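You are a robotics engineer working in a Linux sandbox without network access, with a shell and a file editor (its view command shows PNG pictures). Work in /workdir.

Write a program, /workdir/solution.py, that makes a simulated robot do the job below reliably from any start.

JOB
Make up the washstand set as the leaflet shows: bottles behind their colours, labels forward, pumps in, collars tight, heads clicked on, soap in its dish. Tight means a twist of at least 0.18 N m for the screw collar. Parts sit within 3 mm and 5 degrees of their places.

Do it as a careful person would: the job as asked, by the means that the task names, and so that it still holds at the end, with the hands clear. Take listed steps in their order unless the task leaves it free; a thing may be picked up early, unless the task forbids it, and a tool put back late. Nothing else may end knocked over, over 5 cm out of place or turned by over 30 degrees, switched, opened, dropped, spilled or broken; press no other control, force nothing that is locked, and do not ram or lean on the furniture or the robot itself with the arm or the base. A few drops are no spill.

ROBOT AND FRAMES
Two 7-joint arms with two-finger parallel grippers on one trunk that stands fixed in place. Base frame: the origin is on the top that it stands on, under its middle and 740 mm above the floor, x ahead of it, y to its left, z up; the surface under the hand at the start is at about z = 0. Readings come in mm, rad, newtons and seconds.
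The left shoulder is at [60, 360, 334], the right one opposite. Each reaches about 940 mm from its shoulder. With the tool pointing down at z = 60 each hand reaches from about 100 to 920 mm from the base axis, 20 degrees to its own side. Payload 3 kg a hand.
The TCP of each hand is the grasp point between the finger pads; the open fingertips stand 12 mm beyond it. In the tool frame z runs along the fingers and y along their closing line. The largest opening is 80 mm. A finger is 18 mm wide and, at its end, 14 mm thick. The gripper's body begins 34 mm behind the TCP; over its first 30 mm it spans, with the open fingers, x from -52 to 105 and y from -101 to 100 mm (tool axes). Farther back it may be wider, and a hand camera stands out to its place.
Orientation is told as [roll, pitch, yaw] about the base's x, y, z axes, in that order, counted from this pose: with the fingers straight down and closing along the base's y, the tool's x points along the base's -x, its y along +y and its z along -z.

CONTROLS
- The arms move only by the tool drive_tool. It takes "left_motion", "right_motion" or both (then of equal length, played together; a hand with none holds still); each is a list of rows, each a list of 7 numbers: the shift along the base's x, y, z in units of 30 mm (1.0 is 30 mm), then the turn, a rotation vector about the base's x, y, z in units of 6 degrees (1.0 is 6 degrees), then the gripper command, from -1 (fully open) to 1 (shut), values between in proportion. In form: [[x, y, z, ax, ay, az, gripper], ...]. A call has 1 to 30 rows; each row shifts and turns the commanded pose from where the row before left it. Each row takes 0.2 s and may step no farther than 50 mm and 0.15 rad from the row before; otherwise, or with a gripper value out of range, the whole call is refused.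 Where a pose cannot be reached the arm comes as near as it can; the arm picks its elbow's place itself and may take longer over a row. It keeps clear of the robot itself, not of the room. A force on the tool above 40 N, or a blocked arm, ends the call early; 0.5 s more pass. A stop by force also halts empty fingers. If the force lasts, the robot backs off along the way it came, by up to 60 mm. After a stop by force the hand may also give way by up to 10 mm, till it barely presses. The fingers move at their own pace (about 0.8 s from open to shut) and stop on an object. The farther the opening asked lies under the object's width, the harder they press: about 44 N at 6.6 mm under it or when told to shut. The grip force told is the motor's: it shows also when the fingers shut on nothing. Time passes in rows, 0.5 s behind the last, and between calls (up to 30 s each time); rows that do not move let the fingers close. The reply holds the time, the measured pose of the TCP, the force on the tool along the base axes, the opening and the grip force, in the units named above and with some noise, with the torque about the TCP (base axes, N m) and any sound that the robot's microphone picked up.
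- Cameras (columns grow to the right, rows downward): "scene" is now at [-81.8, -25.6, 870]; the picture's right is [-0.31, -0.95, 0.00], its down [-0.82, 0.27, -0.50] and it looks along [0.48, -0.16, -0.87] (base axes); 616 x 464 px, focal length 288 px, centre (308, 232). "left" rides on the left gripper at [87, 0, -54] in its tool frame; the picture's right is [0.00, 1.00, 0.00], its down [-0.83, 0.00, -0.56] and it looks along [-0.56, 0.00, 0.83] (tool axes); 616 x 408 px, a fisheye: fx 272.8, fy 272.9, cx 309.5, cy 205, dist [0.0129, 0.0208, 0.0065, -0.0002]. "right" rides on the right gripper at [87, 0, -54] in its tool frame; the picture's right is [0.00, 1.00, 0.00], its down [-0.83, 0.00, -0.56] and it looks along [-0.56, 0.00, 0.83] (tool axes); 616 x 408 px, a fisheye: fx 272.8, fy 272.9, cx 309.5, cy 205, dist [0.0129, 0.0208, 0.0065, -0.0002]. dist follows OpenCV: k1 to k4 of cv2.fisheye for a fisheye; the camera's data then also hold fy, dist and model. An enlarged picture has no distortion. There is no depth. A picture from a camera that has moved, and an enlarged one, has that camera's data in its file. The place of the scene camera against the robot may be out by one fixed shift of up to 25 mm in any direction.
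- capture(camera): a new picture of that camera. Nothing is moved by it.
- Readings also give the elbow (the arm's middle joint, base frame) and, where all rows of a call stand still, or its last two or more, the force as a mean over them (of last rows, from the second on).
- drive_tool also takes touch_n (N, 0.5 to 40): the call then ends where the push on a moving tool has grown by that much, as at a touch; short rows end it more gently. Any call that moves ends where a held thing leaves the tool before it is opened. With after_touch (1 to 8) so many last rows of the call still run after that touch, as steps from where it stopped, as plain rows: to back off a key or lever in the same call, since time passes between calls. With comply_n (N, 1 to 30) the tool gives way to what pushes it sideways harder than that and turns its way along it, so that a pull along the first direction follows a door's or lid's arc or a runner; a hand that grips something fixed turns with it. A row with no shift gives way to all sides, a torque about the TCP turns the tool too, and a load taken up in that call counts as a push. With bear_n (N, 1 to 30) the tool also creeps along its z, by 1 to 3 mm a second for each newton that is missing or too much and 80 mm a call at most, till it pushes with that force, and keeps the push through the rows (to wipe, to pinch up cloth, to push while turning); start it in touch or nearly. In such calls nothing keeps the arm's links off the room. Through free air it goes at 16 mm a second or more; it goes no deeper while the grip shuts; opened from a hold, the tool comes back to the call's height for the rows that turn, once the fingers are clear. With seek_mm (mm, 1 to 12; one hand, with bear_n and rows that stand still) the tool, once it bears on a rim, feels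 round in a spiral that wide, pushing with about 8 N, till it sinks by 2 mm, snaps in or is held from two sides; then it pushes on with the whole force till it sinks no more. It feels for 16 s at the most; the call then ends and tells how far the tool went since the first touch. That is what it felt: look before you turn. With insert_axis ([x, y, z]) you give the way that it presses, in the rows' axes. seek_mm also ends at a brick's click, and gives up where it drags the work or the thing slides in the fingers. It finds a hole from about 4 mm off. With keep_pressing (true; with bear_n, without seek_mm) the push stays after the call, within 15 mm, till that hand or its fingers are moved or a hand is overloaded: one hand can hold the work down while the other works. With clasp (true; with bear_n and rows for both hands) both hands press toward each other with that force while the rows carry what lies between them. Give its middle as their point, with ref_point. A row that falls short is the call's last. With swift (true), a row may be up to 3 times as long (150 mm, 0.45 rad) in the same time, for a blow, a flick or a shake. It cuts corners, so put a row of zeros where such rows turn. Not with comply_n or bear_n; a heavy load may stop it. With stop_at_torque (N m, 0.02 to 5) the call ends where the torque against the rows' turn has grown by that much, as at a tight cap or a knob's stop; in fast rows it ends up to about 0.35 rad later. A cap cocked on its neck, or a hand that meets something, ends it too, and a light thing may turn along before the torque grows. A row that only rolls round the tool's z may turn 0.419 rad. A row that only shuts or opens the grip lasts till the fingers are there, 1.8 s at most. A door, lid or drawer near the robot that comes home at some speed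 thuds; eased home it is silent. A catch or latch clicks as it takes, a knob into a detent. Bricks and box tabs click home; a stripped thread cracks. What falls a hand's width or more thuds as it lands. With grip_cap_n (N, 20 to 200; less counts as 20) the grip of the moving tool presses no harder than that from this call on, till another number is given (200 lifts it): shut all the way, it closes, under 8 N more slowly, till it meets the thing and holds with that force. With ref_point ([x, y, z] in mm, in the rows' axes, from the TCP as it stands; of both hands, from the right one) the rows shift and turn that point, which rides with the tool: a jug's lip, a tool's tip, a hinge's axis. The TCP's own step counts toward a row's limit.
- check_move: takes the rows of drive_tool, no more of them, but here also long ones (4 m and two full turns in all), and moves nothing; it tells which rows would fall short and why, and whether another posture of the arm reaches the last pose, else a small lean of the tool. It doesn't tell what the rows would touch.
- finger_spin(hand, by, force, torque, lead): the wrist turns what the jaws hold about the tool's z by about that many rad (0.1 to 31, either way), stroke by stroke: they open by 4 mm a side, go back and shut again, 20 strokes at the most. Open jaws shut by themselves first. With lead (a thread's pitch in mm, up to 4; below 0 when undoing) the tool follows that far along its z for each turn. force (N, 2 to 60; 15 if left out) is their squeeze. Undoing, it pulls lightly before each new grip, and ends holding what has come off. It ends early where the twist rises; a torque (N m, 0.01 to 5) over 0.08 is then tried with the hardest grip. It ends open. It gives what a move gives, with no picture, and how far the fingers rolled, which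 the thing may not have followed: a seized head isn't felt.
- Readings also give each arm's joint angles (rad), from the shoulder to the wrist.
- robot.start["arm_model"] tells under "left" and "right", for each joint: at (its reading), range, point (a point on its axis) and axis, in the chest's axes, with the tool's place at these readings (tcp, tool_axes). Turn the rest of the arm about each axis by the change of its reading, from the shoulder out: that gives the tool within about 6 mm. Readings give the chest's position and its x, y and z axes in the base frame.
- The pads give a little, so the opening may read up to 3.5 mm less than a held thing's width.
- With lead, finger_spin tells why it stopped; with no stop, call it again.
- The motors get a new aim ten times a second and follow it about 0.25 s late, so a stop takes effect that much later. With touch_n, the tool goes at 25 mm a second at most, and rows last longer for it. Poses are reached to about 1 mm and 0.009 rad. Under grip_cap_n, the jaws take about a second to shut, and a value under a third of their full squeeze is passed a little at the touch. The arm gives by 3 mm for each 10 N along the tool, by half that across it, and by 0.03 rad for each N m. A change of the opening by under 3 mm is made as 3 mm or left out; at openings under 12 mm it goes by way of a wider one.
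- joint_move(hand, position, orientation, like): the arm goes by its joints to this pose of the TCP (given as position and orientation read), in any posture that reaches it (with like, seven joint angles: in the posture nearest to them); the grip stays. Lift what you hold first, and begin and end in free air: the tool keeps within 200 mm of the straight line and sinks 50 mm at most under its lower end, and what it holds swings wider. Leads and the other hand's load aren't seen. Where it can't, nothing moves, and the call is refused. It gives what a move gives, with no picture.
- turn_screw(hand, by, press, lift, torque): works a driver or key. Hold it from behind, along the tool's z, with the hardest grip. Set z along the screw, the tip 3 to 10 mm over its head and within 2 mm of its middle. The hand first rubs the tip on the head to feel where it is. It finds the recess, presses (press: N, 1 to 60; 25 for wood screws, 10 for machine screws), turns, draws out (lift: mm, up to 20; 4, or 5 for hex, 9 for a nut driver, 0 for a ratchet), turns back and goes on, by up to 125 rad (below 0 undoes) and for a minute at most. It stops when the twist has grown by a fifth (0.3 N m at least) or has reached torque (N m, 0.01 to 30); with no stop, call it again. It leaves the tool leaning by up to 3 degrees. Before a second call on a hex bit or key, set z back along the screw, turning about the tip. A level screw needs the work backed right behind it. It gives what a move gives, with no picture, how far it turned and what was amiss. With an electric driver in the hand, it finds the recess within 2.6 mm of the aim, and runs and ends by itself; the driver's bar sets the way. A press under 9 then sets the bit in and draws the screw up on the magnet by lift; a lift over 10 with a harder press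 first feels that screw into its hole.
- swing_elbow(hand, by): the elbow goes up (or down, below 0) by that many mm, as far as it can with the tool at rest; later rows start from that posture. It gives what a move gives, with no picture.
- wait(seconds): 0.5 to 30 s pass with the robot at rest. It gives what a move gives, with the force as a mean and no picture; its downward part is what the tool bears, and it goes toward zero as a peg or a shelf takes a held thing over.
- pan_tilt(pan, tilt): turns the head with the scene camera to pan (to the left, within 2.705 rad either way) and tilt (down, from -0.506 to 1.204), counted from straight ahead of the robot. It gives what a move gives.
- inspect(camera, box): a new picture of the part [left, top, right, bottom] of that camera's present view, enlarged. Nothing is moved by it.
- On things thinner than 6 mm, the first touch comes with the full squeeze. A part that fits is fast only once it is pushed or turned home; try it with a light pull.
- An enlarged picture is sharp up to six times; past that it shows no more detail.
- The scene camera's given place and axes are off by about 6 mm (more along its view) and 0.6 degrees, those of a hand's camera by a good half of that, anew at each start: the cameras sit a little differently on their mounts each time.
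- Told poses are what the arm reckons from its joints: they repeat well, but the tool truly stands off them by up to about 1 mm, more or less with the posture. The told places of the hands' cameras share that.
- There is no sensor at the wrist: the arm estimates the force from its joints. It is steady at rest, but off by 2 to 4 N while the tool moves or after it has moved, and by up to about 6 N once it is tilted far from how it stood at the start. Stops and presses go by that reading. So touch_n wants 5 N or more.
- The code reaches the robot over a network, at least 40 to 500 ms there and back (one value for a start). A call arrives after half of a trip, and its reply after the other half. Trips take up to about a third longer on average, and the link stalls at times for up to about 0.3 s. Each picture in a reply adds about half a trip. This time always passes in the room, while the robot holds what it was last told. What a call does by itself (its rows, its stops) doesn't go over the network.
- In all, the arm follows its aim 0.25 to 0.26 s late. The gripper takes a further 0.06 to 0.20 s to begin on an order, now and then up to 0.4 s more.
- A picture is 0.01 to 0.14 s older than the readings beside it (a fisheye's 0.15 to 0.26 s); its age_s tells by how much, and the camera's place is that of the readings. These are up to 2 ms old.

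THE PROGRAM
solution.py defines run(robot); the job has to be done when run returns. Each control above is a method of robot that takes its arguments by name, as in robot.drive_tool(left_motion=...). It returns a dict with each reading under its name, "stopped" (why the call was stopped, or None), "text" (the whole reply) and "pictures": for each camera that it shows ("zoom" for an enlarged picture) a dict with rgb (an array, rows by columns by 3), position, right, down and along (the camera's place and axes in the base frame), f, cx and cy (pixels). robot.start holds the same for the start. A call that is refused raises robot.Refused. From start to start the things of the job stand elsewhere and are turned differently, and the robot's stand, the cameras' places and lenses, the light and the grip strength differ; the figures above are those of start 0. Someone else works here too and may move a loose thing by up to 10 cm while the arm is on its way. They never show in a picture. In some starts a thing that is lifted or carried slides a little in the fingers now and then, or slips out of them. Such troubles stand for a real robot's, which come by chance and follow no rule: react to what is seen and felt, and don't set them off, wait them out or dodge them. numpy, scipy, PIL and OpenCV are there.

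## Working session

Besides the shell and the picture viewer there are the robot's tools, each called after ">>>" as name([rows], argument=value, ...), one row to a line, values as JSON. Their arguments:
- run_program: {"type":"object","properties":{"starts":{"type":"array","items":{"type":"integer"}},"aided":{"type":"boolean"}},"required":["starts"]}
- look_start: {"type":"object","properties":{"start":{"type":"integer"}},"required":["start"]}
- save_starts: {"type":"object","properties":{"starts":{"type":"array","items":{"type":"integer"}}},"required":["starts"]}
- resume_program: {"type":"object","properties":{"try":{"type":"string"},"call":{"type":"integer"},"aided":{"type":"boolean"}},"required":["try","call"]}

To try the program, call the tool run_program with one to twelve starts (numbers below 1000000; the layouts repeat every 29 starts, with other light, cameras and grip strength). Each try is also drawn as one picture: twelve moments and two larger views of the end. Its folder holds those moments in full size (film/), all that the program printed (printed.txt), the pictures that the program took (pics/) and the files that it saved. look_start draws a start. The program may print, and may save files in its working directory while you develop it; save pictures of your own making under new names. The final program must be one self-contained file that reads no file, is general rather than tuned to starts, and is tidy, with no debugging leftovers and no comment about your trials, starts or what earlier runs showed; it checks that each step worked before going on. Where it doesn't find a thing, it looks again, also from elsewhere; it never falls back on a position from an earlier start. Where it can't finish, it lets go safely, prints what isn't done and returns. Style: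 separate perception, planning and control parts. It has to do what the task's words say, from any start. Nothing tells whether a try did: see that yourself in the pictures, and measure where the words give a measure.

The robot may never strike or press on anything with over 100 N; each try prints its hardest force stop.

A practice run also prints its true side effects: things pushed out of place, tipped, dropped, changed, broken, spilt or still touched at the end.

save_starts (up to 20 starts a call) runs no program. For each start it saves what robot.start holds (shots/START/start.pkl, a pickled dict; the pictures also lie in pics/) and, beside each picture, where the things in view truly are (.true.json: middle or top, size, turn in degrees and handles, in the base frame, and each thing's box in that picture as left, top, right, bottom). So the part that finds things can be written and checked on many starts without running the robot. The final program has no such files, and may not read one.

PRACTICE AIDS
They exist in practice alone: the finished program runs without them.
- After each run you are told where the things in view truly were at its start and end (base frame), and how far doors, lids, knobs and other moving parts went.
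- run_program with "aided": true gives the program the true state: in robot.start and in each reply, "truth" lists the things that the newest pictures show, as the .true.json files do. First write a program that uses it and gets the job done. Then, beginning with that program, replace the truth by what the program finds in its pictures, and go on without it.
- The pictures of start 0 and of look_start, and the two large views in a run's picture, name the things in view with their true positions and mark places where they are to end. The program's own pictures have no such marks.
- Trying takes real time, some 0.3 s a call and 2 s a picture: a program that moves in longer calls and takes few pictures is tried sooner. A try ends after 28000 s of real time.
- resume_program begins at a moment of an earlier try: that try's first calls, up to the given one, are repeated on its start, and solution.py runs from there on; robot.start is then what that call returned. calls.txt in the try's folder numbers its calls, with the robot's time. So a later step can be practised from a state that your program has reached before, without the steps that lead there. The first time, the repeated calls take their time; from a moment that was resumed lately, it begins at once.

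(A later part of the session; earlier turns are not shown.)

```bash
cd /workdir && sed -n 1,420p src/p6_job.py
```

```text
# ======================================================================================
# The job
# ======================================================================================

TRIES = 4                    # of one step, before all is looked over anew
MISHAPS = 16                 # so often the work is taken up again


class Scout:
    """Moves the working arm's camera about and finds the things."""

    def __init__(self, robot):
        self.arm, self.idle = Arm(robot, RIGHT), Arm(robot, LEFT)
        self.scene = Scene()
        self.caddy = self.colours = None
        self.held = self.grasp = None        # the part in the fingers, and the tool's pose in that part's frame
        self.sweeps = 0
        self.empty_spots = []                # (colour, spot) for each spot that was examined in vain
        self.trail = []                      # the postures by which the arm came to where it is

    @property
    def load(self):
        return self.held and (self.grasp, self.held.shape.boxes)

    def route_to(self, goal):
        """A route to a posture. If none starts from here, the empty hand first goes back the way it came."""
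        arm, obstacles = self.arm, Obstacles(self.scene, self.held)
        try:
            return plan_route(obstacles, arm.joints, goal, arm.width, self.load)
        except NoWay:
            if self.held or not self.trail or abs(self.trail[-1] - arm.joints).max() > 0.1:
                raise
        return self.trail[:0:-1] + plan_route(obstacles, self.trail[0], goal, arm.width)

    def travel(self, tool, opening=None, onward=None):
        """Takes the hand to a pose, round or over what is in the way, and sets empty fingers to an opening.

        If the hand is to go straight on to another pose, the arm takes the posture that suits that one.
        """
        arm = self.arm
        joints, strain = arm.side.posture_before(tool, onward)
        if opening is not None and opening < arm.opening:
            arm.grip(opening)
        try:
            if np.isinf(strain):
                raise NoWay('a pose is out of reach')
            route = self.route_to(joints)
            arm.follow(route)
            self.trail = route
        except Trouble:
            self.scene.barred.append(tool)
            raise
        if opening is not None and opening > arm.opening:
            arm.grip(opening)

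    def change_hands(self):
        """Takes the working arm to its rest and goes on with the other one, whose camera is calibrated if need be."""
        self.arm.follow(self.route_to(self.arm.side.rest))
        self.arm, self.idle, self.trail = self.idle, self.arm, []
        self.scene.use(self.arm.side, self.idle.side)
        if not self.arm.calibration.done:
            self.measure_caddy(self.sweep())

    def look_at(self, points, margin, **wishes):
        for _ in range(2):
            with suppress(NoWay):
                self.travel(plan_view(self.scene, self.arm.joints, points, **wishes), 80)
                return self.arm.zoom(points, margin)
        raise NoWay('the arm gets to no place to look from')

    def sweep(self):
        """Wide pictures of the table, each time from other places. A camera's first ones tell the table's tints."""
        pictures, tools = [], survey_poses(self.arm.side, self.sweeps)
        self.sweeps += 1
        for tool in tools[np.isfinite(Obstacles(self.scene).costs(tools, 80, least=15))]:
            with suppress(Trouble):
                self.travel(tool, 80)
                pictures.append(self.arm.capture())
        if len(pictures) < 3:
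            raise Trouble('the table cannot be looked over')
        if not self.arm.calibration.done:
            self.arm.calibration.wood = wood_tints(pictures)
        return pictures

    def survey(self):
        """Looks over the table, forgets what is no longer in its place and searches for what is missing."""
        scene, first = self.scene, self.colours is None
        wide = self.sweep()
        if first:
            self.find_fixtures(wide)
        else:
            self.follow_caddy(wide)
            scene.things = [thing for thing in scene.things
                            if not thing.kind or thing.seated or is_there(wide, thing)]
            if scene.missing(INSERTS, 'pale') == INSERTS.number:
                self.follow_stand(wide)
        if scene.missing(INSERTS, 'pale'):
            with suppress(Trouble):
                self.find_pumps()
        for kinds in ([BOTTLES], [SOAPS], [COLLARS, HEADS], [INSERTS]):
            for colour in kinds[0].colours:
                self.find_parts(wide, colour, kinds)
        if scene.bare is None:
            scene.bare = find_bare_table(wide, [thing for thing in scene.things if thing.kind or thing.colour])
        dbg_scene(self)

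    def find_fixtures(self, wide):
        """Finds the leaflet, the caddy and the stand, calibrates the camera and reads the caddy's colours."""
        scene = self.scene
        scene.things = [thing for thing in scene.things if not thing.colour]
        found = []
        for name, shape, find in (('leaflet', LEAFLET, find_leaflet), ('caddy', CADDY, find_caddy),
                                  ('stand', STAND, find_stand)):
            score, pose = find(wide, scene.screens())
            dbg(name, round(score, 2))
            if score < 0.5:
                raise Trouble(f'the {name} was not found')
            found.append(scene.add(name, shape, pose, 'pale'))
        leaflet, self.caddy, scene.stand = found
        wall = scene.add('wall', WALL, leaflet.pose, 'pale')
        close = self.measure_caddy(wide)
        leaflet.pose = wall.pose = fit_pose(wide, LEAFLET, 'pale', leaflet.pose, ON_TABLE,
                                            scene.screens(leaflet, wall), COARSE[2:] + FINE[:2]).pose
        self.colours = mark_colours(close, self.caddy)

    def measure_caddy(self, wide):
        """Looks at the caddy from all sides and fits its pose, and with it the mount of a camera that is new to use."""
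        caddy, calibration, close = self.caddy, self.arm.calibration, []
        mount_slack = None if calibration.done else (4, 4, 4, 0.008, 0.008, 0.008)
        for angle in (170, 80, -10, -100):
            with suppress(Trouble):
                close.append(self.look_at(caddy.corners, 0, distance=250, leans=(0, 12),
                                          heading=self.arm.side.heading_to(caddy.middle, angle * DEG)))
        fit = fit_pose(close + wide, CADDY, 'pale', caddy.pose, (30, 30, 0.3, 0.002, 0.002, 0.3),
                       self.scene.screens(caddy), COARSE[1:] + FINE, mount_slack=mount_slack)
        dbg('calibrated', fit.sharp, calibration.mount[:3, 3], rotation_vector(calibration.mount[:3, :3]) / DEG, len(close), vs_truth(caddy, fit.pose))
        if fit.sharp < max(0.6, 0.8 - 0.05 * self.sweeps) or len(close) < 2:
            raise Trouble('the caddy is not where it seemed to be')
        self.shift_caddy(flat_pose(*fit.pose[:2, 3], 0, yaw_of(fit.pose)))
        calibration.done = True
        return close

    def shift_caddy(self, pose):
        """Notes a new pose for the caddy and for all that sits in it."""
        move = pose @ inverse(self.caddy.pose)
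        for thing in self.scene.things:
            if thing.seated or thing is self.caddy:
                thing.pose = move @ thing.pose

    def follow_caddy(self, wide):
        """Makes sure that the caddy is still in its place, or else finds it again."""
        def fit_at(pose):
            self.shift_caddy(pose)
            return fit_pose(wide, CADDY, 'pale', pose, ON_TABLE, scene.screens(caddy), COARSE[2:] + FINE[:2])
        caddy, scene = self.caddy, self.scene
        fit = fit_at(caddy.pose)
        dbg('caddy again', round(fit.sharp, 2), round(distances(fit.pose, caddy.pose), 1))
        if fit.sharp < 0.8 or distances(fit.pose, caddy.pose) > 7:
            _, found = find_caddy(wide, scene.screens(caddy, *(thing for thing in scene.things if thing.kind)))
            self.shift_caddy(max(fit, fit_at(found), key=lambda fit: fit.sharp).pose)
            self.measure_caddy(wide)

    def follow_stand(self, wide):
        """Searches for the stand anew, for when none of the pumps is where it was."""
        score, pose = find_stand(wide, self.scene.screens(self.scene.stand))
        if score > 0.5:
            self.scene.stand.pose = pose

    def find_pumps(self):
        """Fits the pumps in their stand, and the stand to them."""
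        scene, holes = self.scene, self.scene.holes()
        picture = self.look_at(np.array([hole[:3, 3] + 15 * UP for hole in holes]), 35, lowest=220)
        scene.things = scene.others(*(pump for pump in scene.loose(INSERTS) if pump.upright))
        fits = [fit_pose([picture], INSERT, 'pale', hole, resting_slack(INSERTS, hole, 0.3), scene.screens())
                for hole in holes]
        dbg('pumps', [round(float(fit.score), 2) for fit in fits])
        pumps = [scene.add_part(INSERTS, 'pale', fit.pose) for fit in fits if fit.score > SURE]
        if len(pumps) == 3:
            row = np.array([pump.pose[:2, 3] for pump in pumps])
            scene.stand.pose = flat_pose(*row.mean(0), 0, np.arctan2(*(row[2] - row[0])[::-1]))

    def find_parts(self, wide, colour, kinds):
        """Examines the spots of a colour in the wide pictures, new ones first, till these kinds are all found."""
        scene = self.scene

        def missing():
            return sum(max(0, scene.missing(kind, colour)) for kind in kinds)

        def misses(spot):
            return sum(sought == colour and np.linalg.norm(spot - other) < 25 for sought, other in self.empty_spots)
        for height, radius in kinds[0].spots:
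            spots = find_spots(wide, colour, height, radius, scene.fixed()) if missing() else []
            spots = sorted((spot for spot in spots if not scene.part_at(spot)), key=misses)
            for spot in spots[:missing() + min(2 + self.sweeps, 7)]:
                if missing() and not scene.part_at(spot):
                    with suppress(Trouble):
                        self.examine(spot, radius, colour, kinds, SURE if misses(spot) > 1 else CLEAR)
                    if not scene.part_at(spot):
                        self.empty_spots.append((colour, spot))

    def examine(self, spot, radius, colour, kinds, least=SURE):
        """Looks closely at a spot and notes the missing part that is there. A fallen one is seen from two sides."""
        scene, height = self.scene, spot[2]
        points, margin = spot + box_corners(box(radius, radius, height)), 70 if INSERTS in kinds else 35
        pictures = [self.look_at(points, margin)]
        spot = next((point for point in find_spots(pictures, colour, height, radius, scene.things)
                     if np.linalg.norm(point - spot) < 1.5 * radius), spot)
        kind, fit = identify(pictures, kinds, colour, spot, level_at(spot, self.caddy), scene.screens())
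        if fit.certain and tilt_of(fit.pose) > 20 * DEG:
            with suppress(Trouble):
                pictures.append(self.look_at(points, margin, heading=heading_of(self.arm.tool) + np.pi / 2))
                kind, fit = identify(pictures, kinds, colour, spot, level_at(spot, self.caddy), scene.screens())
        dbg('spot', colour, 0, spot, kind and kind.name, round(fit.score, 2), round(fit.sharp, 2), round(fit.seen, 2), kind and round(tilt_of(fit.pose) / DEG), kind and vs_truth(Thing(f'{colour} bottle' if kind is BOTTLES else kind.name, kind.shape, fit.pose, colour, kind), fit.pose))
        if fit.certain and fit.score > least and scene.missing(kind, colour) > 0:
            part = scene.add_part(kind, colour, fit.pose)
            if kind is BOTTLES:
                self.find_label(part, pictures)

    def look_at_sides(self, bottles, sides):
        patches = [side_patch(bottle, side) for bottle in bottles for side in sides]
        points = np.vstack([points[::5] for points, _ in patches])
        normals = np.repeat([normal for _, normal in patches], len(points) // len(patches), 0)
        return self.look_at(points, 60, distance=240, leans=(-25, -12, 0, 50), normals=normals)

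    def find_label(self, bottle, pictures):
        """Looks round a standing bottle till its label is found, and makes that side the front of its frame."""
        bottle.front_known = False
        with suppress(Trouble):
            while bottle.upright:
                signs = label_signs(pictures, bottle, self.scene.screens(bottle))
                side = label_side(signs)
                dbg('label', signs, side)
                if side is not None:
                    bottle.pose, bottle.front_known = bottle.pose @ flat_pose(0, 0, 0, side * np.pi / 2), True
                if side is not None or len(pictures) > TRIES:
                    return
                open_sides = np.flatnonzero(~(signs < 0.25))
                pictures.append(self.look_at_sides([bottle], open_sides if len(open_sides) else range(4)))


@dataclass
class Seat:
    """Where a part goes: a place in the frame of its host, met from above."""
    host: Thing
    position: np.ndarray
    facing: Thing                # the thing that gives the direction
    rise: float                  # the part hangs clear this far above its goal
    catch: float                 # a part that stops higher than this above the goal has missed it
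    marks: np.ndarray            # points of the host that the camera needs to see
    hosts: list                  # the things that the fingers work close to
    sources: list                # the things that may hold the part beforehand
    slant: float = 0.0           # the way up from the goal leans to the front by this much

    def goal(self):
        return flat_pose(*place(self.host.pose, self.position), yaw_of(self.facing.pose))

    def way(self):
        return UP - self.slant * self.facing.pose[:3, 1]

    def over(self, grasp):
        """The tool's pose when the part hangs clear of its goal."""
        return shifted(self.goal() @ grasp, self.rise * self.way())

    def landmarks(self):
        return place(self.host.pose, self.marks)

    def refit(self, picture, scene):
        """Fits the host anew. If it stands out too little for that, it follows a thing that it is joined to."""
        for least, thing in [(0.5, self.host)] + [(0, thing) for thing in self.hosts[::-1] or [self.host]]:
            slack = (3, 3, 0.3, 0.003, 0.003, 1e-4 if thing.kind in (INSERTS, COLLARS) else 0.02)
            fit = fit_pose([picture], thing.shape, thing.colour, thing.pose, slack, scene.screens(thing),
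                           COARSE[3:] + FINE)
            dbg('host', thing.name, 'score', round(fit.score, 2), 'sharp', round(fit.sharp, 2), 'seen', round(fit.seen, 2), 'moved', (fit.pose - thing.pose)[:3, 3], vs_truth(thing, fit.pose))
            if fit.sharp > 0.6 and fit.score > least:
                self.host.pose = shifted(self.host.pose, (fit.pose - thing.pose)[:3, 3] * (1, 1, 0))
                thing.pose = fit.pose
                return
        raise Trouble(f'the {self.host.name} is not where it was')


class Worker(Scout):
    """Takes parts up and puts them down."""

    def forget(self, *parts):
        self.scene.things = self.scene.others(*parts)

    def hover(self, tool, opening, height=HOVER):
        self.travel(raised(tool, height), opening, onward=tool)

    def reach_for(self, planner):
        """Takes the hand to above the grasp of the cheapest plan that the arm finds a way to. Tells that plan."""
        for _ in range(TRIES):
            plan = min(planner(), key=lambda plan: plan.cost, default=None)
            if plan is None:
                break
            dbg('==', plan.part.name, 'cost', round(plan.cost, 1), 'lean', round(180 - tilt_of(plan.pick) / DEG), 't', self.arm.reading['t'], '' if plan.direct else 'DETOUR', 'CRAMPED' * plan.cramped)
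            with suppress(NoWay):
                if plan.cramped:
                    self.confirm(plan.part, self.look_at(plan.part.corners, 15))
                self.hover(plan.part.pose @ plan.pick, min(80, plan.width + PICK_PLAY), plan.hover)
                return plan
        raise NoRoom('a part cannot be gripped where it is')

    def confirm(self, part, picture):
        """Fits a loose part anew. It has to be about where it was; if it isn't seen, it is forgotten."""
        fit, before = fit_resting(picture, part, self.scene.screens(part)), copy.copy(part)
        dbg('take', part.name, 'score', round(fit.score, 2), 'sharp', round(fit.sharp, 2), 'seen', round(fit.seen, 2), 'moved', round(distances(fit.pose, part.pose), 1), vs_truth(part, fit.pose))
        part.pose = fit.pose
        moved = angle_between(part.pose, before.pose) > 12 * DEG or np.linalg.norm(part.middle - before.middle) > 8
        seen = fit.score > LIKELY and fit.sharp > (0.85 if moved else 0.6)
        if not seen or moved and part.kind is BOTTLES:
            self.forget(part)
        if moved or not seen:
            raise Trouble(f'the {part.name} is not where it was')

    def descend(self, tool, part):
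        """Lowers the open fingers round a part. A pose that they don't get to is shunned from then on."""
        with suppress(Trouble):
            touched = self.arm.feel(tool, step=5, force=8)
            if distances(self.arm.tool, tool) < (4 if touched else 6):
                return
        self.scene.barred.append(tool)
        raise Trouble(f'the hand did not get down to the {part.name}')

    def take(self, plan):
        """Looks at a part from above its grasp, grips it and lifts it. A fallen part is gripped gently, low down."""
        arm, part = self.arm, plan.part
        self.confirm(part, arm.zoom(part.corners, 15))
        tool = part.pose @ plan.pick
        arm.settle(raised(tool, plan.hover))
        self.descend(raised(arm.aim, -plan.hover), part)
        if table_gaps(tool[None], finger_boxes(arm.width))[0] < 2 and arm.feel(raised(arm.aim, -4), step=1.5):
            arm.glide(raised(arm.aim, 0.8))
        arm.grip(0, grip_cap_n=part.kind.squeeze if part.upright else min(part.kind.squeeze, 26))
        dbg('width', arm.width, plan.width, arm.told('grip_force'))
        if not -4 < arm.width - plan.width < 2.5:
            self.forget(part)
            raise Trouble(f'the grip missed the {part.name}')
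        self.held, self.grasp = part, plan.put
        lifted = raised(arm.aim, plan.lift)
        arm.trace([raised(arm.aim, min(16, plan.lift))], step=4)
        arm.glide(lifted, step=12)

    def see_load(self, also=(), least=LIKELY):
        """Sees how the load sits in the fingers. Tells the picture, which shows some more points too, or None."""
        arm, part = self.arm, self.held
        if arm.width < 3:
            raise Trouble(f'the {part.name} has left the fingers')
        part.pose = arm.tool @ inverse(self.grasp)
        picture = arm.zoom(np.vstack([part.corners, *also]), 8)
        fit = fit_held(picture, part, self.grasp, self.scene.screens(part))
        dbg('held', part.name, 'score', round(fit.score, 2), 'sharp', round(fit.sharp, 2), 'seen', round(fit.seen, 2), 'slip', (inverse(part.pose) @ fit.pose)[:3, 3], round(angle_between(fit.pose, part.pose) / DEG, 1), vs_truth(part, fit.pose))
        if fit.score < least:
            return None
        part.pose, self.grasp = fit.pose, inverse(fit.pose) @ arm.tool
        return picture

    def bring(self, tool, goal):
        """Takes the loaded hand to a pose on the load's way to a goal; straight there if that is near."""
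        if distances(self.arm.tool, tool) > 90:
            self.travel(tool, onward=goal @ self.grasp)
        else:
            self.arm.glide(tool, step=12)

    def aim_load(self, seat):
        """Sees how the load sits in the fingers and where its seat is, till it hangs right above that.

        If the load stands out too little from what is behind it, the hand turns for another look.
        """
        arm, scene, poor = self.arm, self.scene, []
        for _ in range(TRIES + 1):
            over, obstacles = seat.over(self.grasp), Obstacles(scene, self.held, seat.hosts, seat.way())
            self.bring(peep_pose(obstacles, over, arm.width, self.load, seat.landmarks(), poor), seat.goal())
            picture = self.see_load(seat.landmarks(), SURE if len(poor) < 3 else LIKELY)
            if not picture:
                poor.append(arm.aim)
                continue
            seat.refit(picture, scene)
            if np.isinf(obstacles.costs((seat.goal() @ self.grasp)[None], arm.width, (0, seat.rise), -1.5)[0]):
                raise Trouble(f'the {self.held.name} sits badly in the fingers')
            if distances(seat.over(self.grasp), over) < 10:
                arm.settle(seat.over(self.grasp))
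                return
        raise Trouble(f'the {self.held.name} is not seen at rest in the fingers')

    def lower(self, rise, way=UP):
        """Lowers the load from so far above its goal till it touches. Tells how far above the goal it then is."""
        arm = self.arm
        bottom = shifted(arm.aim, -(rise + 4) * way)
        if not (rise > 40 and arm.feel(shifted(bottom, 30 * way), step=5)):
            arm.feel(bottom, step=2.5)
        return arm.tool[2, 3] - bottom[2, 3] - 4

    def grope(self, rise, catch, way=UP):
        """Lowers the load into a hole. If it stops above catch, it is lifted and tried a little aside, all round."""
        arm = self.arm
        height = self.lower(rise, way)
        over, rise = raised(arm.aim, 4), height + 4
        for angle in heading_of(over) + np.array((0, 180, 60, 240, 120, 300)) * DEG:
            dbg('touch at', round(height, 1))
            if height < catch:
                break
            arm.trace([raised(arm.aim, 4), shifted(over, 1.7 * turn(2, angle)[:, 0])], step=4)
            height = self.lower(rise)
        return height

    def let_go(self, way=UP):
        """Opens the fingers a little and draws them off upward."""
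        arm = self.arm
        if self.held:
            self.held.pose = arm.tool @ inverse(self.grasp)
        self.held = self.grasp = None
        if arm.opening == 0:
            arm.grip(min(80, max(arm.width, arm.gripped) + PUT_PLAY + 1))
        arm.glide(shifted(arm.aim, HOVER * way), step=10)

    def put_aside(self, seat=None):
        """Puts the load down in the open, or a pump into the stand. If it may have rolled over, it is found anew."""
```

```bash
cd /workdir && sed -n 421,900p src/p6_job.py
```

```text
        arm, part, lift = self.arm, self.held, self.held.kind.lift
        for _ in range(TRIES):
            goal = plan_aside(self.scene, part, self.grasp, arm.width, seat)
            self.bring(raised(goal @ self.grasp, lift), goal)
            self.see_load()
            if distances(raised(goal @ self.grasp, lift), arm.tool) < 15:
                break
        arm.settle(raised(goal @ self.grasp, lift))
        dbg('aside', part.name, goal[:3, 3], round(tilt_of(goal) / DEG))
        self.grope(lift, 12)
        self.let_go()
        part.pose = goal
        if tilt_of(goal) > DEG:
            self.forget(part)
            height, radius = part.kind.spots[0]
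            self.examine(np.r_[place(goal, part.shape.bulk)[:2], height], radius, part.colour, [part.kind])

    def free_hand(self):
        """After a mishap, gets the hand empty and clear of the work."""
        arm = self.arm
        if self.held and arm.width > 3:
            with suppress(Trouble):
                arm.glide(raised(arm.aim, np.clip(270 - arm.aim[2, 3], 0, self.held.kind.lift)), step=8)
            for _ in range(2):
                with suppress(Trouble):
                    if self.held and arm.width > 3:
                        self.put_aside()
        part = self.held
        with suppress(Trouble):
            if part and arm.width > 3:
                arm.feel(raised(arm.aim, -arm.aim[2, 3]), step=5)
        with suppress(Trouble):
            if arm.opening == 0 or arm.aim[2, 3] < 200:
                self.let_go()
        self.forget(part)


# mm beside and above its goal, and degrees; collars and heads are set straight when they are fastened
SEATED_WITHIN = {BOTTLES: (4, 4, 3.5), INSERTS: (4, 3.5, 15), COLLARS: (7, 10, 20), HEADS: (4, 10, 15),
                 SOAPS: (2.8, 3, 4)}


class Washstand(Worker):
    """Makes up the set, step by step."""

    def __init__(self, robot):
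        super().__init__(robot)
        self.stacks = {pocket: [] for pocket in (0, 1, 2, 'dish')}      # the seated parts, from the lowest up

    def seat_for(self, kind, pocket):
        caddy, stack = self.caddy, self.stacks[pocket]
        if kind is SOAPS:
            rim = rectangle(*DISH[:2], 35, 24, LEDGE_TOP)[:, 0]
            return Seat(caddy, DISH, caddy, HOVER, 3, rim, [], [], slant=0.22)
        if kind is BOTTLES:
            middle = np.array((POCKET_X[pocket], POCKET_Y, POCKET_FLOOR))
            return Seat(caddy, middle, caddy, HOVER, 4, rectangle(*middle[:2], 40, 40, BLOCK_TOP)[:, 0], [], [])
        if kind is INSERTS:
            shoulders = rectangle(0, 0, 24, 24, 88)[:, 0]
            return Seat(stack[0], NECK_TOP * UP, caddy, 120, 3.5, shoulders, stack[:1], [self.scene.stand])
        stem = np.vstack([ring(4, z, 4) for z in (16, 25, 34)])
        if kind is COLLARS:
            return Seat(stack[1], (COLLAR_LOOSE - NECK_TOP) * UP, caddy, 52, 10, stem, stack[:2], [])
        marks = np.vstack([stem, ring(13, 5, 4)])
        return Seat(stack[1], (HEAD_HOME - NECK_TOP) * UP, caddy, 28, 10, marks, stack[:3], [])

    def fetch(self, kind, colour, seat):
        """Takes up the part that goes most easily to the seat. One that can't go there well is first put aside.

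        If the arm has no room at the seat, the part is left in the open for the other one.
        """
        def plans():
            direct = [plan for part in parts if part.upright and part.front_known
                      for plan in plan_transfers(scene, part, seat)]
            if any(plan.cost < DETOUR + 6 for plan in direct):
                return direct
            return direct + [plan for part in parts if not (direct and (kind is INSERTS or part in detoured))
                             for plan in plan_rescue(scene, part, seat.hosts + seat.sources)]
        scene, detoured = self.scene, []
        for _ in range(TRIES + 2):
            parts = scene.loose(kind, colour)
            if not parts:
                raise Trouble(f'no {colour} {kind.name} was found')
            if not parts[0].front_known:
                self.find_label(parts[0], [])
            try:
                plan = self.reach_for(plans)
            except NoRoom:
                if scene.side is LEFT:
                    self.forget(*parts)
                raise
            self.take(plan)
            if plan.direct:
                return
            self.put_aside(seat)
            detoured.append(plan.part)
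            if np.isinf(put_costs(scene, plan.part, grasps_of(kind), seat).min()):
                raise NoRoom(f'there is no room to set the {kind.name} in its place')
        raise Trouble(f'the {kind.name} cannot be brought to its place')

    def look_into(self, seat, kind, colour):
        """The part that has been left or has fallen in a seat on a bottle, if there is one."""
        points = place(seat.goal(), box_corners(box(25, 25, (0, 30))))
        picture = self.look_at(points, 15, distance=170, lowest=230)
        if kind is HEADS and shows_stem(picture, seat.host):
            return None
        fits = [fit_pose([picture], kind.shape, colour, raised(seat.goal(), height) @ flat_pose(0, 0, 0, angle * DEG),
                         (3, 3, 3, 0.1, 0.1, 0.3 if kind.look_alike else 1e-4), self.scene.screens(), COARSE[2:] + FINE)
                for height in (0, 6) for angle in range(0, kind.look_alike or 1, 30)]
        best = max(fits, key=lambda fit: fit.score)
        dbg('in seat', kind.name, round(best.score, 2), round(best.sharp, 2), (best.pose - seat.goal())[:3, 3])
        return self.scene.add_part(kind, colour, best.pose) if best.certain else None

    def install(self, kind, pocket):
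        """Sees that a part of this kind gets to its place, and checks that it is there."""
        seat, colour = self.seat_for(kind, pocket), self.colours[pocket] if kind is BOTTLES else kind.colours[0]
        part = seat.hosts and self.scene.missing(kind, colour) > 0 and self.look_into(seat, kind, colour)
        if not part:
            self.fetch(kind, colour, seat)
            part = self.set_in(seat)
        if not part.fast:
            self.check_seat(part, seat, self.view_of(part))
        part.seated = True
        self.stacks[pocket].append(part)
        if part.fast:
            self.measure(self.view_of(part), part, seat.goal())

    def set_in(self, seat):
        """Sets the load in its seat, pushes a head home and lets go. Tells the part."""
        arm, kind = self.arm, self.held.kind
        part, snaps = self.held, arm.snaps
        for _ in range(2):
            self.aim_load(seat)
            height = self.grope(seat.rise, seat.catch, seat.way())
            if height < seat.catch:
                break
            arm.glide(shifted(arm.aim, (seat.rise - height) * seat.way()), step=10)
        else:
            raise Trouble(f'the {part.name} does not go into its place')
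        if kind is HEADS and arm.snaps == snaps:
            push_home(arm)
        self.let_go(seat.way())
        part.fast = kind is HEADS and arm.snaps > snaps
        part.pose = raised(seat.goal(), 4 * (kind is HEADS and not part.fast))
        return part

    def check_seat(self, part, seat, picture):
        """Makes sure that a part sits squarely in its place, in doubt by a second look. Unseen, it is forgotten."""
        def offsets(picture):
            with suppress(Trouble):
                if part.kind is SOAPS:
                    seat.refit(picture, self.scene)
            with suppress(Trouble):
                aside, above, *angles = self.measure(picture, part, seat.goal())
                return max(np.array((aside, above, max(np.abs(angles)) / DEG)) / SEATED_WITHIN[part.kind])
            return np.inf
        if offsets(picture) > 1:
            offset = offsets(self.look_over(part, crosswise=True))
            if np.isinf(offset):
                self.forget(part)
            if offset > 1:
                raise Trouble(f'the {part.name} does not sit well in its place')

    def look_over(self, part, crosswise=False):
        """An enlarged, slanting picture of a part in the set; if asked, across the present way of looking."""
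        heading = heading_of(self.arm.tool) + np.pi / 2 if crosswise else None
        return self.look_at(part.corners, 25, distance=170, lowest=200, heading=heading, leans=(-15, -5))

    def view_of(self, part):
        """An enlarged picture of a part in the set, from where the hand is."""
        corners = part.corners
        corners[:, 2] = np.maximum(corners[:, 2], part.pose[2, 3])
        return self.arm.zoom(corners, 15)

    def measure(self, picture, part, goal, sharp=0.55):
        """Fits a part in its place. Tells how far it is beside and above its goal, its tilt and its turn."""
        height, tilt = (0.5, 0.02) if part.fast else (3, 0.05)
        slack = (3, 3, height, tilt, tilt, 0.2 if part.kind.look_alike else 1e-4)
        fit = fit_pose([picture], part.shape, part.colour, part.pose, slack, self.scene.screens(part),
                       COARSE[2:] + FINE)
        shift, spin = (fit.pose - goal)[:3, 3], wrap(yaw_of(fit.pose) - yaw_of(goal)) * bool(part.kind.look_alike)
        dbg('check', part.name, 'score', round(fit.score, 2), 'sharp', round(fit.sharp, 2), 'seen', round(fit.seen, 2), 'shift', shift, 'tilt', round(tilt_of(fit.pose) / DEG, 1), 'spin', round(spin / DEG, 1), vs_truth(part, fit.pose))
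        if fit.score < LIKELY or fit.sharp < sharp:
            raise Trouble(f'the {part.name} is not seen in its place')
        part.pose = fit.pose
        return np.linalg.norm(shift[:2]), shift[2], tilt_of(fit.pose), spin

    def check_labels(self):
        """Looks at the bottles' fronts, where the arm can. A bottle that shows no label there counts as loose."""
        bottles = [self.stacks[pocket][0] for pocket in range(3)]
        try:
            picture = self.look_at_sides(bottles, [0])
        except Trouble:
            return
        for pocket, bottle in enumerate(bottles):
            sign = label_signs([picture], bottle, self.scene.screens(bottle))[0]
            dbg('front', bottle.name, sign)
            if sign < 0.25:
                bottle.seated = bottle.front_known = False
                self.stacks[pocket].clear()
                raise Trouble(f'the label of the {bottle.name} is not in front')

    def tighten(self, pocket):
        """Screws a collar down till it is tight and seen to be low. If it isn't, it is eased back and turned anew.

        The look may err a little, so it counts for less once the thread's whole length has been turned.
        """
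        def tight():
            return flat_pose(*stack[1].pose[:2, 3], POCKET_FLOOR + COLLAR_TIGHT)

        def locate(height):
            fit = fit_pose([self.view_of(collar)], COLLAR, collar.colour, raised(tight(), height),
                           (2, 2, 1.5, 0.02, 0.02, 1e-4), self.scene.screens(collar), COARSE[3:] + FINE)
            dbg('locate', round(fit.score, 2), round(fit.sharp, 2), round(fit.seen, 2), (fit.pose - raised(tight(), height))[:3, 3], vs_truth(collar, fit.pose))
            if fit.certain:
                collar.pose = fit.pose
                stack[1].pose = flat_pose(*collar.middle[:2], POCKET_FLOOR + NECK_TOP)
            return tight()

        arm, stack = self.arm, self.stacks[pocket]
        collar = stack[2]
        grasp, angle = plan_strokes(self.scene, stack, collar)
        dbg('strokes of', round(angle / DEG), 'lean', round(np.degrees(np.arctan2(grasp[2, 0], -grasp[2, 2]))))
        allowed = 1.2
        for attempt in range(TRIES):
            height = np.clip((collar.pose - tight())[2, 3], 0, COLLAR_LOOSE - COLLAR_TIGHT)
            self.hover(raised(tight() @ grasp, height), 46)
            self.descend(raised(tight() @ grasp, height), collar)
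            twisted, whole_way = screw_down(arm, tight(), locate, grasp, angle, height, ease=attempt > 0)
            arm.glide(raised(arm.aim, HOVER), step=10)
            collar.pose = raised(tight(), 1.5)
            _, above, tilt, _ = self.measure(self.view_of(collar), collar, tight())
            stack[1].pose = flat_pose(*collar.middle[:2], POCKET_FLOOR + NECK_TOP)
            if twisted and above < allowed and tilt < 6 * DEG:
                collar.fast = True
                return
            allowed = 2.6 if whole_way else allowed
        raise Trouble('the collar does not get tight')

    def regrip(self, stack, start, goal):
        """Grips the top part of a stack and leads it from one level pose to another."""
        arm, part = self.arm, stack[-1]
        grasp, width = plan_regrip(self.scene, stack, start, goal)
        self.hover(start @ grasp, min(80, width + PICK_PLAY))
        self.descend(start @ grasp, part)
        arm.grip(0, grip_cap_n=part.kind.squeeze)
        if arm.width < width / 2:
            raise Gone(f'the grip missed the {part.name}')
        shift, angle = (goal - start)[:3, 3], wrap(yaw_of(goal) - yaw_of(start))
        arm.trace([shifted(spun(start @ grasp, start[:3, 3], share * angle), share * shift)
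                   for share in np.linspace(0, 1, 8)[1:]])

    def straighten(self, stack):
        """Sets a bottle upright by the top of its stack if it has been tipped and stays wedged in its pocket."""
        picture, top = self.look_at(stack[0].corners, 25, lowest=230), stack[-1]
        move = lean_of(picture, stack[0], self.scene.screens(*stack))
        if move is not None:
            goal, grip = flat_pose(*top.pose[:3, 3], yaw_of(top.pose)), place(top.pose, top.kind.grip_height * UP)
            self.regrip(stack, shifted(goal, place(move, grip) - grip), goal)
            self.let_go()

    def press(self, stack):
        """Presses a head home from above with the fingertips, which push harder than any grip."""
        arm, opening = self.arm, 12
        tool = plan_press(self.scene, stack, opening)
        self.hover(tool, opening)
        arm.settle(raised(tool, HOVER))
        height = self.lower(HOVER)
        dbg('press from', round(height, 1), 'lean', round(180 - tilt_of(tool) / DEG))
        if abs(height) < 3.5:
            push_home(arm, quick_steps=(3, 5))
        arm.glide(raised(tool, HOVER), step=10)
        arm.grip(44)

    def click(self, pocket):
        """Turns the spout of a head on its pump to the front and presses the head home, as far as that is needed."""
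        arm, stack = self.arm, self.stacks[pocket]
        head, snaps = stack[3], arm.snaps
        start, goal = (flat_pose(*head.pose[:3, 3], yaw_of(thing.pose)) for thing in (head, self.caddy))
        if not self.points_forward(head) or tilt_of(head.pose) > 6 * DEG:
            self.regrip(stack, start, goal)
            self.let_go()
            head.pose = goal
            self.measure(self.view_of(head), head, goal)
        if not head.fast:
            self.press(stack)
        head.fast |= arm.snaps > snaps
        home = flat_pose(*goal[:2, 3], POCKET_FLOOR + HEAD_HOME, yaw_of(goal))
        head.pose = raised(home, 4 * (not head.fast))
        head.fast |= self.measure(self.view_of(head), head, home)[1] < 1
        if not self.is_done(head):
            raise Trouble('the spout does not point to the front' if head.fast else 'the head does not click on')

    def points_forward(self, head):
        return abs(wrap(yaw_of(head.pose) - yaw_of(self.caddy.pose))) < 2.6 * DEG

    def is_done(self, part):
        """Whether a part in the set needs no more work."""
        if part.kind is HEADS and not self.points_forward(part):
            return False
        return part.fast or part.kind not in (COLLARS, HEADS)

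    def review(self):
        """Looks once more at the heads, in doubt twice, and at the soap. A soap that is amiss counts as loose."""
        for head in (self.stacks[pocket][-1] for pocket in range(3)):
            for crosswise in (False, True):
                with suppress(Trouble):
                    self.measure(self.look_over(head, crosswise), head, head.pose, sharp=0.88)
                    if self.is_done(head):
                        break
            if not self.is_done(head):
                raise Trouble('a spout does not point to the front')
        dish = self.stacks['dish']
        picture, soap = self.look_over(dish[0]), dish.pop()
        soap.seated = False
        self.check_seat(soap, self.seat_for(SOAPS, 'dish'), picture)
        soap.seated = True
        dish.append(soap)

    def do(self, step, *arguments):
        """Does a step with the right arm or, if that has no room for it, with the left one."""
        try:
            step(*arguments)
        except NoRoom:
            dbg('== LEFT', step.__name__)
            self.change_hands()
            step(*arguments)
            self.change_hands()

    def work(self):
        """Does, in the leaflet's order, all steps that are not done yet."""
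        pockets = sorted(range(3), key=lambda k: radius_of(place(self.caddy.pose, (POCKET_X[k], POCKET_Y, 0))))
        for stack in filter(None, map(self.stacks.get, pockets)):
            with suppress(NoWay):
                self.do(self.straighten, stack)
        if not any(self.stacks.values()):
            for part in hemmed_in(self.scene, self.caddy):
                if plan_rescue(self.scene, part, []):
                    self.take(self.reach_for(lambda: plan_rescue(self.scene, part, [])))
                    self.put_aside()
        for level, (kind, fasten) in enumerate(((BOTTLES, None), (INSERTS, None), (COLLARS, self.tighten),
                                                (HEADS, self.click))):
            if kind is INSERTS and not any(stack[1:] for stack in self.stacks.values()):
                self.check_labels()
            for pocket in pockets:
                stack = self.stacks[pocket]
                if len(stack) == level:
                    self.do(self.install, kind, pocket)
                try:
                    if not self.is_done(stack[level]):
                        self.do(fasten, pocket)
                except Gone:
                    self.forget(stack.pop())
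                    raise
        if not self.stacks['dish']:
            self.do(self.install, SOAPS, 'dish')
        self.review()

    def undone(self):
        """The steps that are still open, in words."""
        steps = []
        for pocket in range(3):
            stack, name = self.stacks[pocket], self.colours[pocket] if self.colours else f'no. {pocket + 1}'
            for level, kind in enumerate((BOTTLES, INSERTS, COLLARS, HEADS)):
                if level >= len(stack) or not self.is_done(stack[level]):
                    steps.append(f'{kind.name} ({name})')
        return steps + ['soap'] * (not self.stacks['dish'])

    def make_up(self):
        """Works till the set is done. After a mishap, or a computation that has failed, all is looked over anew."""
        with suppress(Trouble):
            self.idle.rise_to(420)
            self.idle.glide(LEFT.rest_pose)
        with suppress(Trouble):
            self.arm.rise_to(380)
        for _ in range(MISHAPS):
            try:
                if self.arm.side is LEFT:
                    self.change_hands()
                self.survey()
                self.work()
                print('The washstand set is made up.')
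                return
            except (Trouble, ValueError, IndexError) as trouble:
                print(f'Mishap: {trouble}.')
                dbg('TROUBLE', trouble)
                self.scene.barred.append(self.arm.aim)
                self.free_hand()
        print('Not done:', ', '.join(self.undone()) or 'the last look over the set')


def run(robot):
    Washstand(robot).make_up()
```

```bash
cd /workdir && cat dev/stub.py && sed -n '/^class Scene/,/^def /p' src/p3_find.py | head -130
```

```text
"""the job's planning on true layouts, with no pictures and no physics"""
exec(open('dev/base.py').read())
import traceback
V=os.environ.get('V'); notes=[]
def dbg(*a):
    if V: print(*a)
    if a[0] in('aside','TROUBLE'): notes.append(' '.join(map(str,a if a[0]!='aside' else (a[0],a[1],a[3]))))
    if a[0]=='== LEFT' or a[0]=='strokes of' and (a[1]<60 or abs(a[3])>35): notes.append(' '.join(map(str,a)))
    if a[0]=='calibrated': notes.append(f'cal {a[4]}')
    if a[0]=='==' and a[3]>14: notes.append(f'{a[1]} c{a[3]:.0f} l{a[5]} {a[8][:1]}{a[9][:1]}')
dbg_scene=dbg_stroke=dbg_push=lambda *a:None
vs_truth=lambda *a:''
class View:
    def __init__(s,arm): s.eye=place(arm.tool,CAMERA_IN_TOOL[:3,3])
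class FakeArm(Arm):
    def __init__(s,side): s.side=side; s.calibration=Calibration(done=side is RIGHT); s.q=side.postures((survey_poses(RIGHT,0)[3] if side is RIGHT else LEFT.rest_pose)[None])[0][0]; s.T=s.aim=side.tools(s.q[None])[0]; s.opening=s.w=80; s.gripped=0; s.reading={'t':0,'text':'snap',side.name+'_grip_force':0}; s.next_width=32; s.snaps=0
    tool=property(lambda s:s.T); joints=property(lambda s:s.q); width=property(lambda s:s.w)
    def trace(s,poses,step=35,**o):
        q,st=s.side.postures(poses[-1][None],s.q[None])
        if np.isinf(st[0]): notes.append(f'unreach {traceback.extract_stack()[-3].name} {poses[-1][:3,3].round()}')
        else: s.q=q[0]
        s.T=s.aim=poses[-1]; return True
    def grip(s,o,**k): s.opening=o; s.w=o or s.next_width
    def swing(s,q): s.q=q; s.T=s.aim=s.side.tools(q[None])[0]
    def capture(s): return View(s)
    def zoom(s,*a): return View(s)
def fit_pose(pics,shape,col,pose,*a,**k): return Fit(pose,1,1,1)
def fit_resting(p,part,*a): return Fit(part.pose,1,1,1)
def fit_held(p,part,*a): return Fit(part.pose,1,1,1)
wood_tints=lambda p:notes.append(f'sweep {len(p)}')
def screw_down(*a,**k): return True,True
def push_home(arm,**k): arm.snaps+=1
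def label_signs(pics,b,bl):
    out=np.full(4,np.nan)
    for side in range(4):
        pts,n=side_patch(b,side)
        for p in pics:
            if unit(p.eye-pts.mean(0))@n>0.22 and blocked(p.eye,pts,bl).mean()<0.45: out[side]=float(abs(wrap(yaw_of(b.pose)+side*np.pi/2-b.turned))<0.3) if not b.seated else float(side==0)
    return out
_search=search_route
def search_route(*a):
    t0=time.time(); r=_search(*a); notes.append(f'rrt{"" if r else " FAIL"} {time.time()-t0:.0f}s'); return r
_out=way_out
def way_out(*a):
    t0=time.time(); r=_out(*a); notes.append(f'out{len(r)}/{time.time()-t0:.0f}s'); return r
class Stub(Washstand):
    def __init__(s,k):
        s.arm,s.idle=FakeArm(RIGHT),FakeArm(LEFT); s.trail=[]; s.scene=Scene(); s.scene.things+=true_things(layout(k%29)); s.held=s.grasp=None; s.sweeps=0; s.stacks={p:[] for p in(0,1,2,'dish')}
        T={t.name:t for t in s.scene.things}; s.caddy,s.scene.stand=T['caddy'],T['stand']; rng=np.random.default_rng(k); s.colours=[str(c) for c in rng.permutation(BOTTLE_COLOURS)]
        th=s.scene.things; hull=cv2.convexHull(np.array([t.pose[:2,3] for t in th if t.colour or t.name=='leaflet'],np.float32)); P=TABLE[::4,::4].reshape(-1,2); d=cKDTree(Obstacles(s.scene).all[:,:2]).query(P)[0]
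        s.scene.bare=np.array([p for p in P[d>40] if cv2.pointPolygonTest(hull,tuple(map(float,p)),False)>0]); s.first=True; s.rng=rng
        if os.environ.get('FALL'):
            for kind in (BOTTLES,INSERTS,COLLARS,HEADS,SOAPS):
                if kind.name not in os.environ['FALL']: continue
                part=s.scene.loose(kind)[0]; down=np.array(kind.downs[-1 if kind is INSERTS else rng.integers(1,len(kind.downs))],float)
                pts=Obstacles(s.scene,part).all; d=cKDTree(pts[pts[:,2]<300,:2]).query(s.scene.bare)[0]; ok=s.scene.bare[d>=min(d.max(),part.shape.radius+8)]; spot=ok[rng.integers(len(ok))]
                P=flat_pose(0,0,0,rng.uniform(0,6.28))@kind.shape.resting(unit(down)); part.pose=shifted(P,np.r_[spot-place(P,kind.shape.middle)[:2],0]); notes.append(f'[{part.name} t{tilt_of(part.pose)/DEG:.0f} r{radius_of(part.middle):.0f}]')
    def forget(s,*parts): s.last=parts and parts[0]; super().forget(*parts)
    def look_into(s,*a): return None
    def examine(s,spot,radius,colour,kinds):
        p=s.last; kind=p.kind; down=-p.pose[2,:3]
        to=min([unit(np.array(d,float)) for d in kind.downs]+[unit(down*(1,1,0))]*(kind in(COLLARS,INSERTS,BOTTLES)),key=lambda d:-d@down)
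        R=Rotation.align_vectors([-UP],[p.pose[:3,:3]@to])[0].as_matrix(); m=p.middle; P=make_pose(m,R)@shifted(p.pose,-m); q=s.scene.add_part(kind,colour,P); q.pose=raised(P,-q.floor); q.turned=yaw_of(q.pose)
    def survey(s):
        if not s.first: return
        s.first=False
        for b in s.scene.loose(BOTTLES):
            if not b.upright: b.front_known=False; b.turned=0; continue
            b.turned=yaw_of(b.pose); b.pose=b.pose@flat_pose(0,0,0,s.rng.integers(4)*np.pi/2); pics=[s.look_at(b.corners,35)]; s.find_label(b,pics)
            if not b.front_known or len(pics)>3: notes.append(f'label {b.name} {b.front_known} {len(pics)}')
    def take(s,plan):
        s.arm.next_width=plan.width; p0=plan.part.pose; super().take(plan)
    def put_aside(s,seat=None):
        part=s.held; y=yaw_of(part.pose); super().put_aside(seat)
        if part.kind is BOTTLES: part.turned+=yaw_of(part.pose)-s.y0
    def fetch(s,kind,colour,seat):
        s.y0=yaw_of((s.scene.loose(kind,colour)+[s.caddy])[0].pose); return super().fetch(kind,colour,seat)
    def lower(s,rise,way=UP): s.arm.trace([shifted(s.arm.aim,-rise*way)]); return 0
    def look_at_sides(s,bottles,sides):
        try: return super().look_at_sides(bottles,sides)
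        except Trouble:
            if len(bottles)==3: notes.append('no front view')
            raise
    def measure(s,p,part,goal,**k): part.pose=goal; return 0,0,0,0
MISHAPS=4
_print=print
for k in map(int,sys.argv[1:]):
    t0=time.time(); notes.clear(); print=lambda *a,**k:(_print(*a) if V else notes.append('UNDONE') if 'Not done' in a[0] else None)
    w=Stub(k); w.make_up(); print=_print; print(k,f'{time.time()-t0:.0f}s',len(w.scene.bare),'; '.join(n for n in notes if not (os.environ.get('FALL') and n[:3] in('out','rrt') and 'FAIL' not in n)),flush=True)
class Scene:
    """What is known to be on the table."""

    def __init__(self):
        self.things = [Thing('mast', MAST, np.eye(4))]
        self.body = [self.add('robot', shape, np.eye(4)) for shape in (ARM_FOOT, ARM_FOOT, IDLE_ARM, IDLE_HAND)]
        self.side = None         # the arm that works
        self.use(RIGHT, LEFT)
        self.stand = None
        self.bare = None         # places on the table where a part can be put down
        self.barred = []         # tool poses that have let the arm down

    def use(self, working, idle):
        """Notes which arm works, and which is at rest and to be avoided."""
        self.side = working
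        poses = [flat_pose(*side.shoulder[:2]) for side in (working, idle)]
        poses += [flat_pose(*idle.shoulder[:2], 0, idle.flip[1] * idle.rest[0]), make_pose(idle.rest_pose[:3, 3])]
        for thing, pose in zip(self.body, poses):
            thing.pose = pose

    def add(self, *arguments):
        self.things.append(Thing(*arguments))
        return self.things[-1]

    def others(self, *left_out):
        return [thing for thing in self.things if thing not in left_out]

    def screens(self, *left_out):
        return [thing.screen for thing in self.others(*left_out)]

    def fixed(self):
        return [thing for thing in self.things if thing.seated or not thing.kind]

    def missing(self, kind, colour):
        """So many parts of a kind and colour are yet to be found."""
        return kind.number - sum(thing.kind is kind and thing.colour == colour for thing in self.things)

    def add_part(self, kind, colour, pose):
        return self.add(f'{colour} bottle' if kind is BOTTLES else kind.name, kind.shape, pose, colour, kind)

    def holes(self):
        """The poses of pumps in the stand."""
        return [self.stand.pose @ flat_pose(x, 0, STAND_TOP) for x in STAND_HOLES]

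    def part_at(self, point, *left_out):
        """The part that stands or lies at a point of the table, if there is one."""
        for part in self.others(*left_out):
            if part.kind and np.linalg.norm((place(part.pose, part.shape.skin) - point)[:, :2], axis=1).min() < 9:
                return part
        return None

    def loose(self, kind, colour=None):
        return [thing for thing in self.things
                if thing.kind is kind and not thing.seated and colour in (None, thing.colour)]
```

```bash
cd /workdir && grep -n "FOOT\|MAST\|IDLE\|HAND_BOXES\|WRIST_DRUMS\|ARM" src/p1b_models.py src/p1_shapes.py | head -30; cat dev/base.py; cat tmp/g1.py
```

```text
src/p1b_models.py:18:HAND_BOXES = [box(21, 102, (-60, -34)), box(24, 104, (-112, -60)), box((-52, 0), 19, (-82, -43)),
src/p1b_models.py:21:WRIST_DRUMS = [box(33, 1, (-108, -85)), box(45, 1, (-300, -108))]      # round about the tool's axis
src/p1b_models.py:72:MAST = Shape([], [box(42, 42, (0, 80)), box((-110, 74), 29, (75, 104))]
src/p1b_models.py:74:ARM_FOOT = Shape([], [box((-155, 0), 97, (0, 40)), box((-140, 0), 75, (0, 140)), box(72, 72, (0, 400))])
src/p1b_models.py:75:ARM_FOOT.skin = np.vstack([box_skin(extent, 18) for extent in ARM_FOOT.boxes[:2]]
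src/p1b_models.py:77:IDLE_ARM = Shape([], [box(60, 130, (274, 394)), box(80, 80, (394, 750))])      # turned with its first joint
src/p1b_models.py:78:IDLE_HAND = Shape([], [box(125, 125, (-20, 300))])
import sys,pickle,json,glob,os,time; sys.path.insert(0,'.')
for f in sorted(glob.glob('src/p*.py'),key=lambda f:f.split('/')[1].split('_')[0]): exec(compile(open(f).read(),f,'exec'))
from mont import mont
np.set_printoptions(precision=2,suppress=True,linewidth=200)
def layout(s):
    T={}
    for c in ('scene','left','right'):
        j=json.load(open(f'shots/{s}/pics/000_{c}.true.json')); j=j if isinstance(j,list) else j.get('things',j)
        for t in j: T[(t['name'],tuple(t['centre']))]=t
    ts=list(T.values())
    if s==21: ts.append({**next(t for t in ts if 'insert' in t['name']),'centre':[400,-570,89]})
    if s==26: ts.append({'name':'washstand set leaflet','centre':[609,-186,133],'yaw':-74,'foot_top_z':[0,265]})
    return ts
def true_pose(t):
    n=t['name']; x,y,z=t['centre']; a=t['yaw']*DEG
    if 'pump head' in n: return flat_pose(x-11.5*np.sin(a),y+11.5*np.cos(a),z-12,a)
    if 'insert' in n: return flat_pose(x,y,z+35.5,a)
    return flat_pose(x,y,t['foot_top_z'][0],a)
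def true_things(ts):
    out=[]
    for t in ts:
        n=t['name']; T=true_pose(t)
        if 'caddy' in n: out.append(Thing('caddy',CADDY,T,'pale'))
        elif 'bottle' in n: out.append(Thing(n.split()[0]+' bottle',BOTTLE,T,n.split()[0],BOTTLES))
        elif 'insert' in n: out.append(Thing('pump',INSERT,T,'pale',INSERTS))
        elif 'collar' in n: out.append(Thing('collar',COLLAR,T,'black',COLLARS))
        elif 'pump head' in n: out.append(Thing('head',HEAD,T,'black',HEADS))
        elif 'soap' in n: out.append(Thing('soap',SOAP,T,'pink',SOAPS))
        elif 'leaflet' in n: out+=[Thing('leaflet',LEAFLET,T),Thing('wall',WALL,T)]
    ins=[t for t in out if t.kind is INSERTS]
    if len(ins)==3: out.append(Thing('stand',STAND,flat_pose(*np.mean([t.pose[:2,3] for t in ins],0),0,yaw_of(ins[0].pose))))
    return out
def told_pose(r,h): return make_pose(r[h+'_position'],Rotation.from_euler('xyz',r[h+'_orientation']).as_matrix()@TOOL_DOWN)
def dbg(*a): print(*a)
def load(run):
    run=glob.glob(f'runs/{int(run):03d}_*')[0] if str(run).isdigit() else run
    L=pickle.load(open(run+'/log.pkl','rb'))
    for n,k,r in L:
        if isinstance(r,dict):
            for v in (r.get('pictures') or {}).values(): v['rgb']=cv2.imdecode(np.frombuffer(v['rgb'],np.uint8),1)
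    return L
def pictures_of(L,cal):
    st={}; out=[]
    for i,(n,k,r) in enumerate(L):
        if not isinstance(r,dict): continue
        st.update(r)
        if n in('capture','inspect'):
            p=Picture(list(r['pictures'].values())[0],cal,(told_pose(st,k['camera']),hand_screens(st[k['camera']+'_grip_width']))); p.truth=r.get('truth'); p.call=i; p.st=dict(st); out.append(p)
    return out
def overlay(p,shape,pose,col=(0,0,255),im=None,blockers=()):
    im=p.rgb[...,::-1].copy() if im is None else im
    pts,_,_=outline(p,shape,pose,400); pts=pts[p.shows(pts,blockers)]
    for u,v in p.project(pts): cv2.circle(im,(int(round(u)),int(round(v))),0,col,-1)
    return im
def cal_of(d):
    import re
    L=load(d); cal=Calibration(); P=pictures_of(L,cal); cal.wood=wood_tints(P[:8])
    txt=open(d+'/dbg.txt').read() if os.path.exists(d+'/dbg.txt') else open(d+'/printed.txt').read()
    m=re.search(r'calibrated \S+ \[(.*?)\] \[(.*?)\]',txt); cal.mount=make_pose(np.array(m[1].split(),float),from_rotation_vector(np.array(m[2].split(),float)*DEG))
    return L,P,txt
def calls_of(txt,word):
    import re
    return [int(x) for x in re.findall(r'\[(\d+)\] '+word,txt)]
def nearest_truth(p,key,point=None):
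    point=p.hand[0][:3,3] if point is None else point
    return min([t for t in p.truth if key in t['name']],key=lambda t:np.linalg.norm(np.array(t['centre'])-point))
exec(open('dev/base.py').read())
def built(k,level=4):
    sc=Scene(); sc.things+=[t for t in true_things(layout(k)) if not t.kind]; cad=next(t for t in sc.things if t.name=='caddy'); st=[]
    for x in POCKET_X:
        st.append([sc.add_part(kind,'x',cad.pose@flat_pose(x,POCKET_Y,POCKET_FLOOR+h)) for kind,h in ((BOTTLES,0),(INSERTS,NECK_TOP),(COLLARS,COLLAR_TIGHT),(HEADS,HEAD_HOME))[:level]])
    return sc,cad,st
if __name__=='__main__':
  for k in range(29):
    sc,cad,st=built(k); w=Washstand.__new__(Washstand); w.caddy=cad; w.stacks={'dish':[]}; seat=w.seat_for(SOAPS,'dish'); soap=Thing('soap',SOAP,flat_pose(0,0),'pink',SOAPS); g=grasps_of(SOAPS)
    c=put_costs(sc,soap,g,seat)+g.costs; out=f'{k} dish r{radius_of(seat.goal()[:3,3]):.0f} soap {c.min():.1f} n{np.isfinite(c).sum()} |'
    sc,cad,st=built(k,3)
    for s in st:
        try: gr,a=plan_strokes(sc,s,s[2]); out+=f' r{radius_of(s[2].middle):.0f}:{a/DEG:.0f}/l{180-tilt_of(gr)/DEG:.0f}'
        except Trouble: out+=f' r{radius_of(s[2].middle):.0f}:NONE'
    if min(radius_of(seat.goal()[:3,3]),*[radius_of(s[2].middle) for s in st])<265 or c.min()>9: print(out,flush=True)
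```

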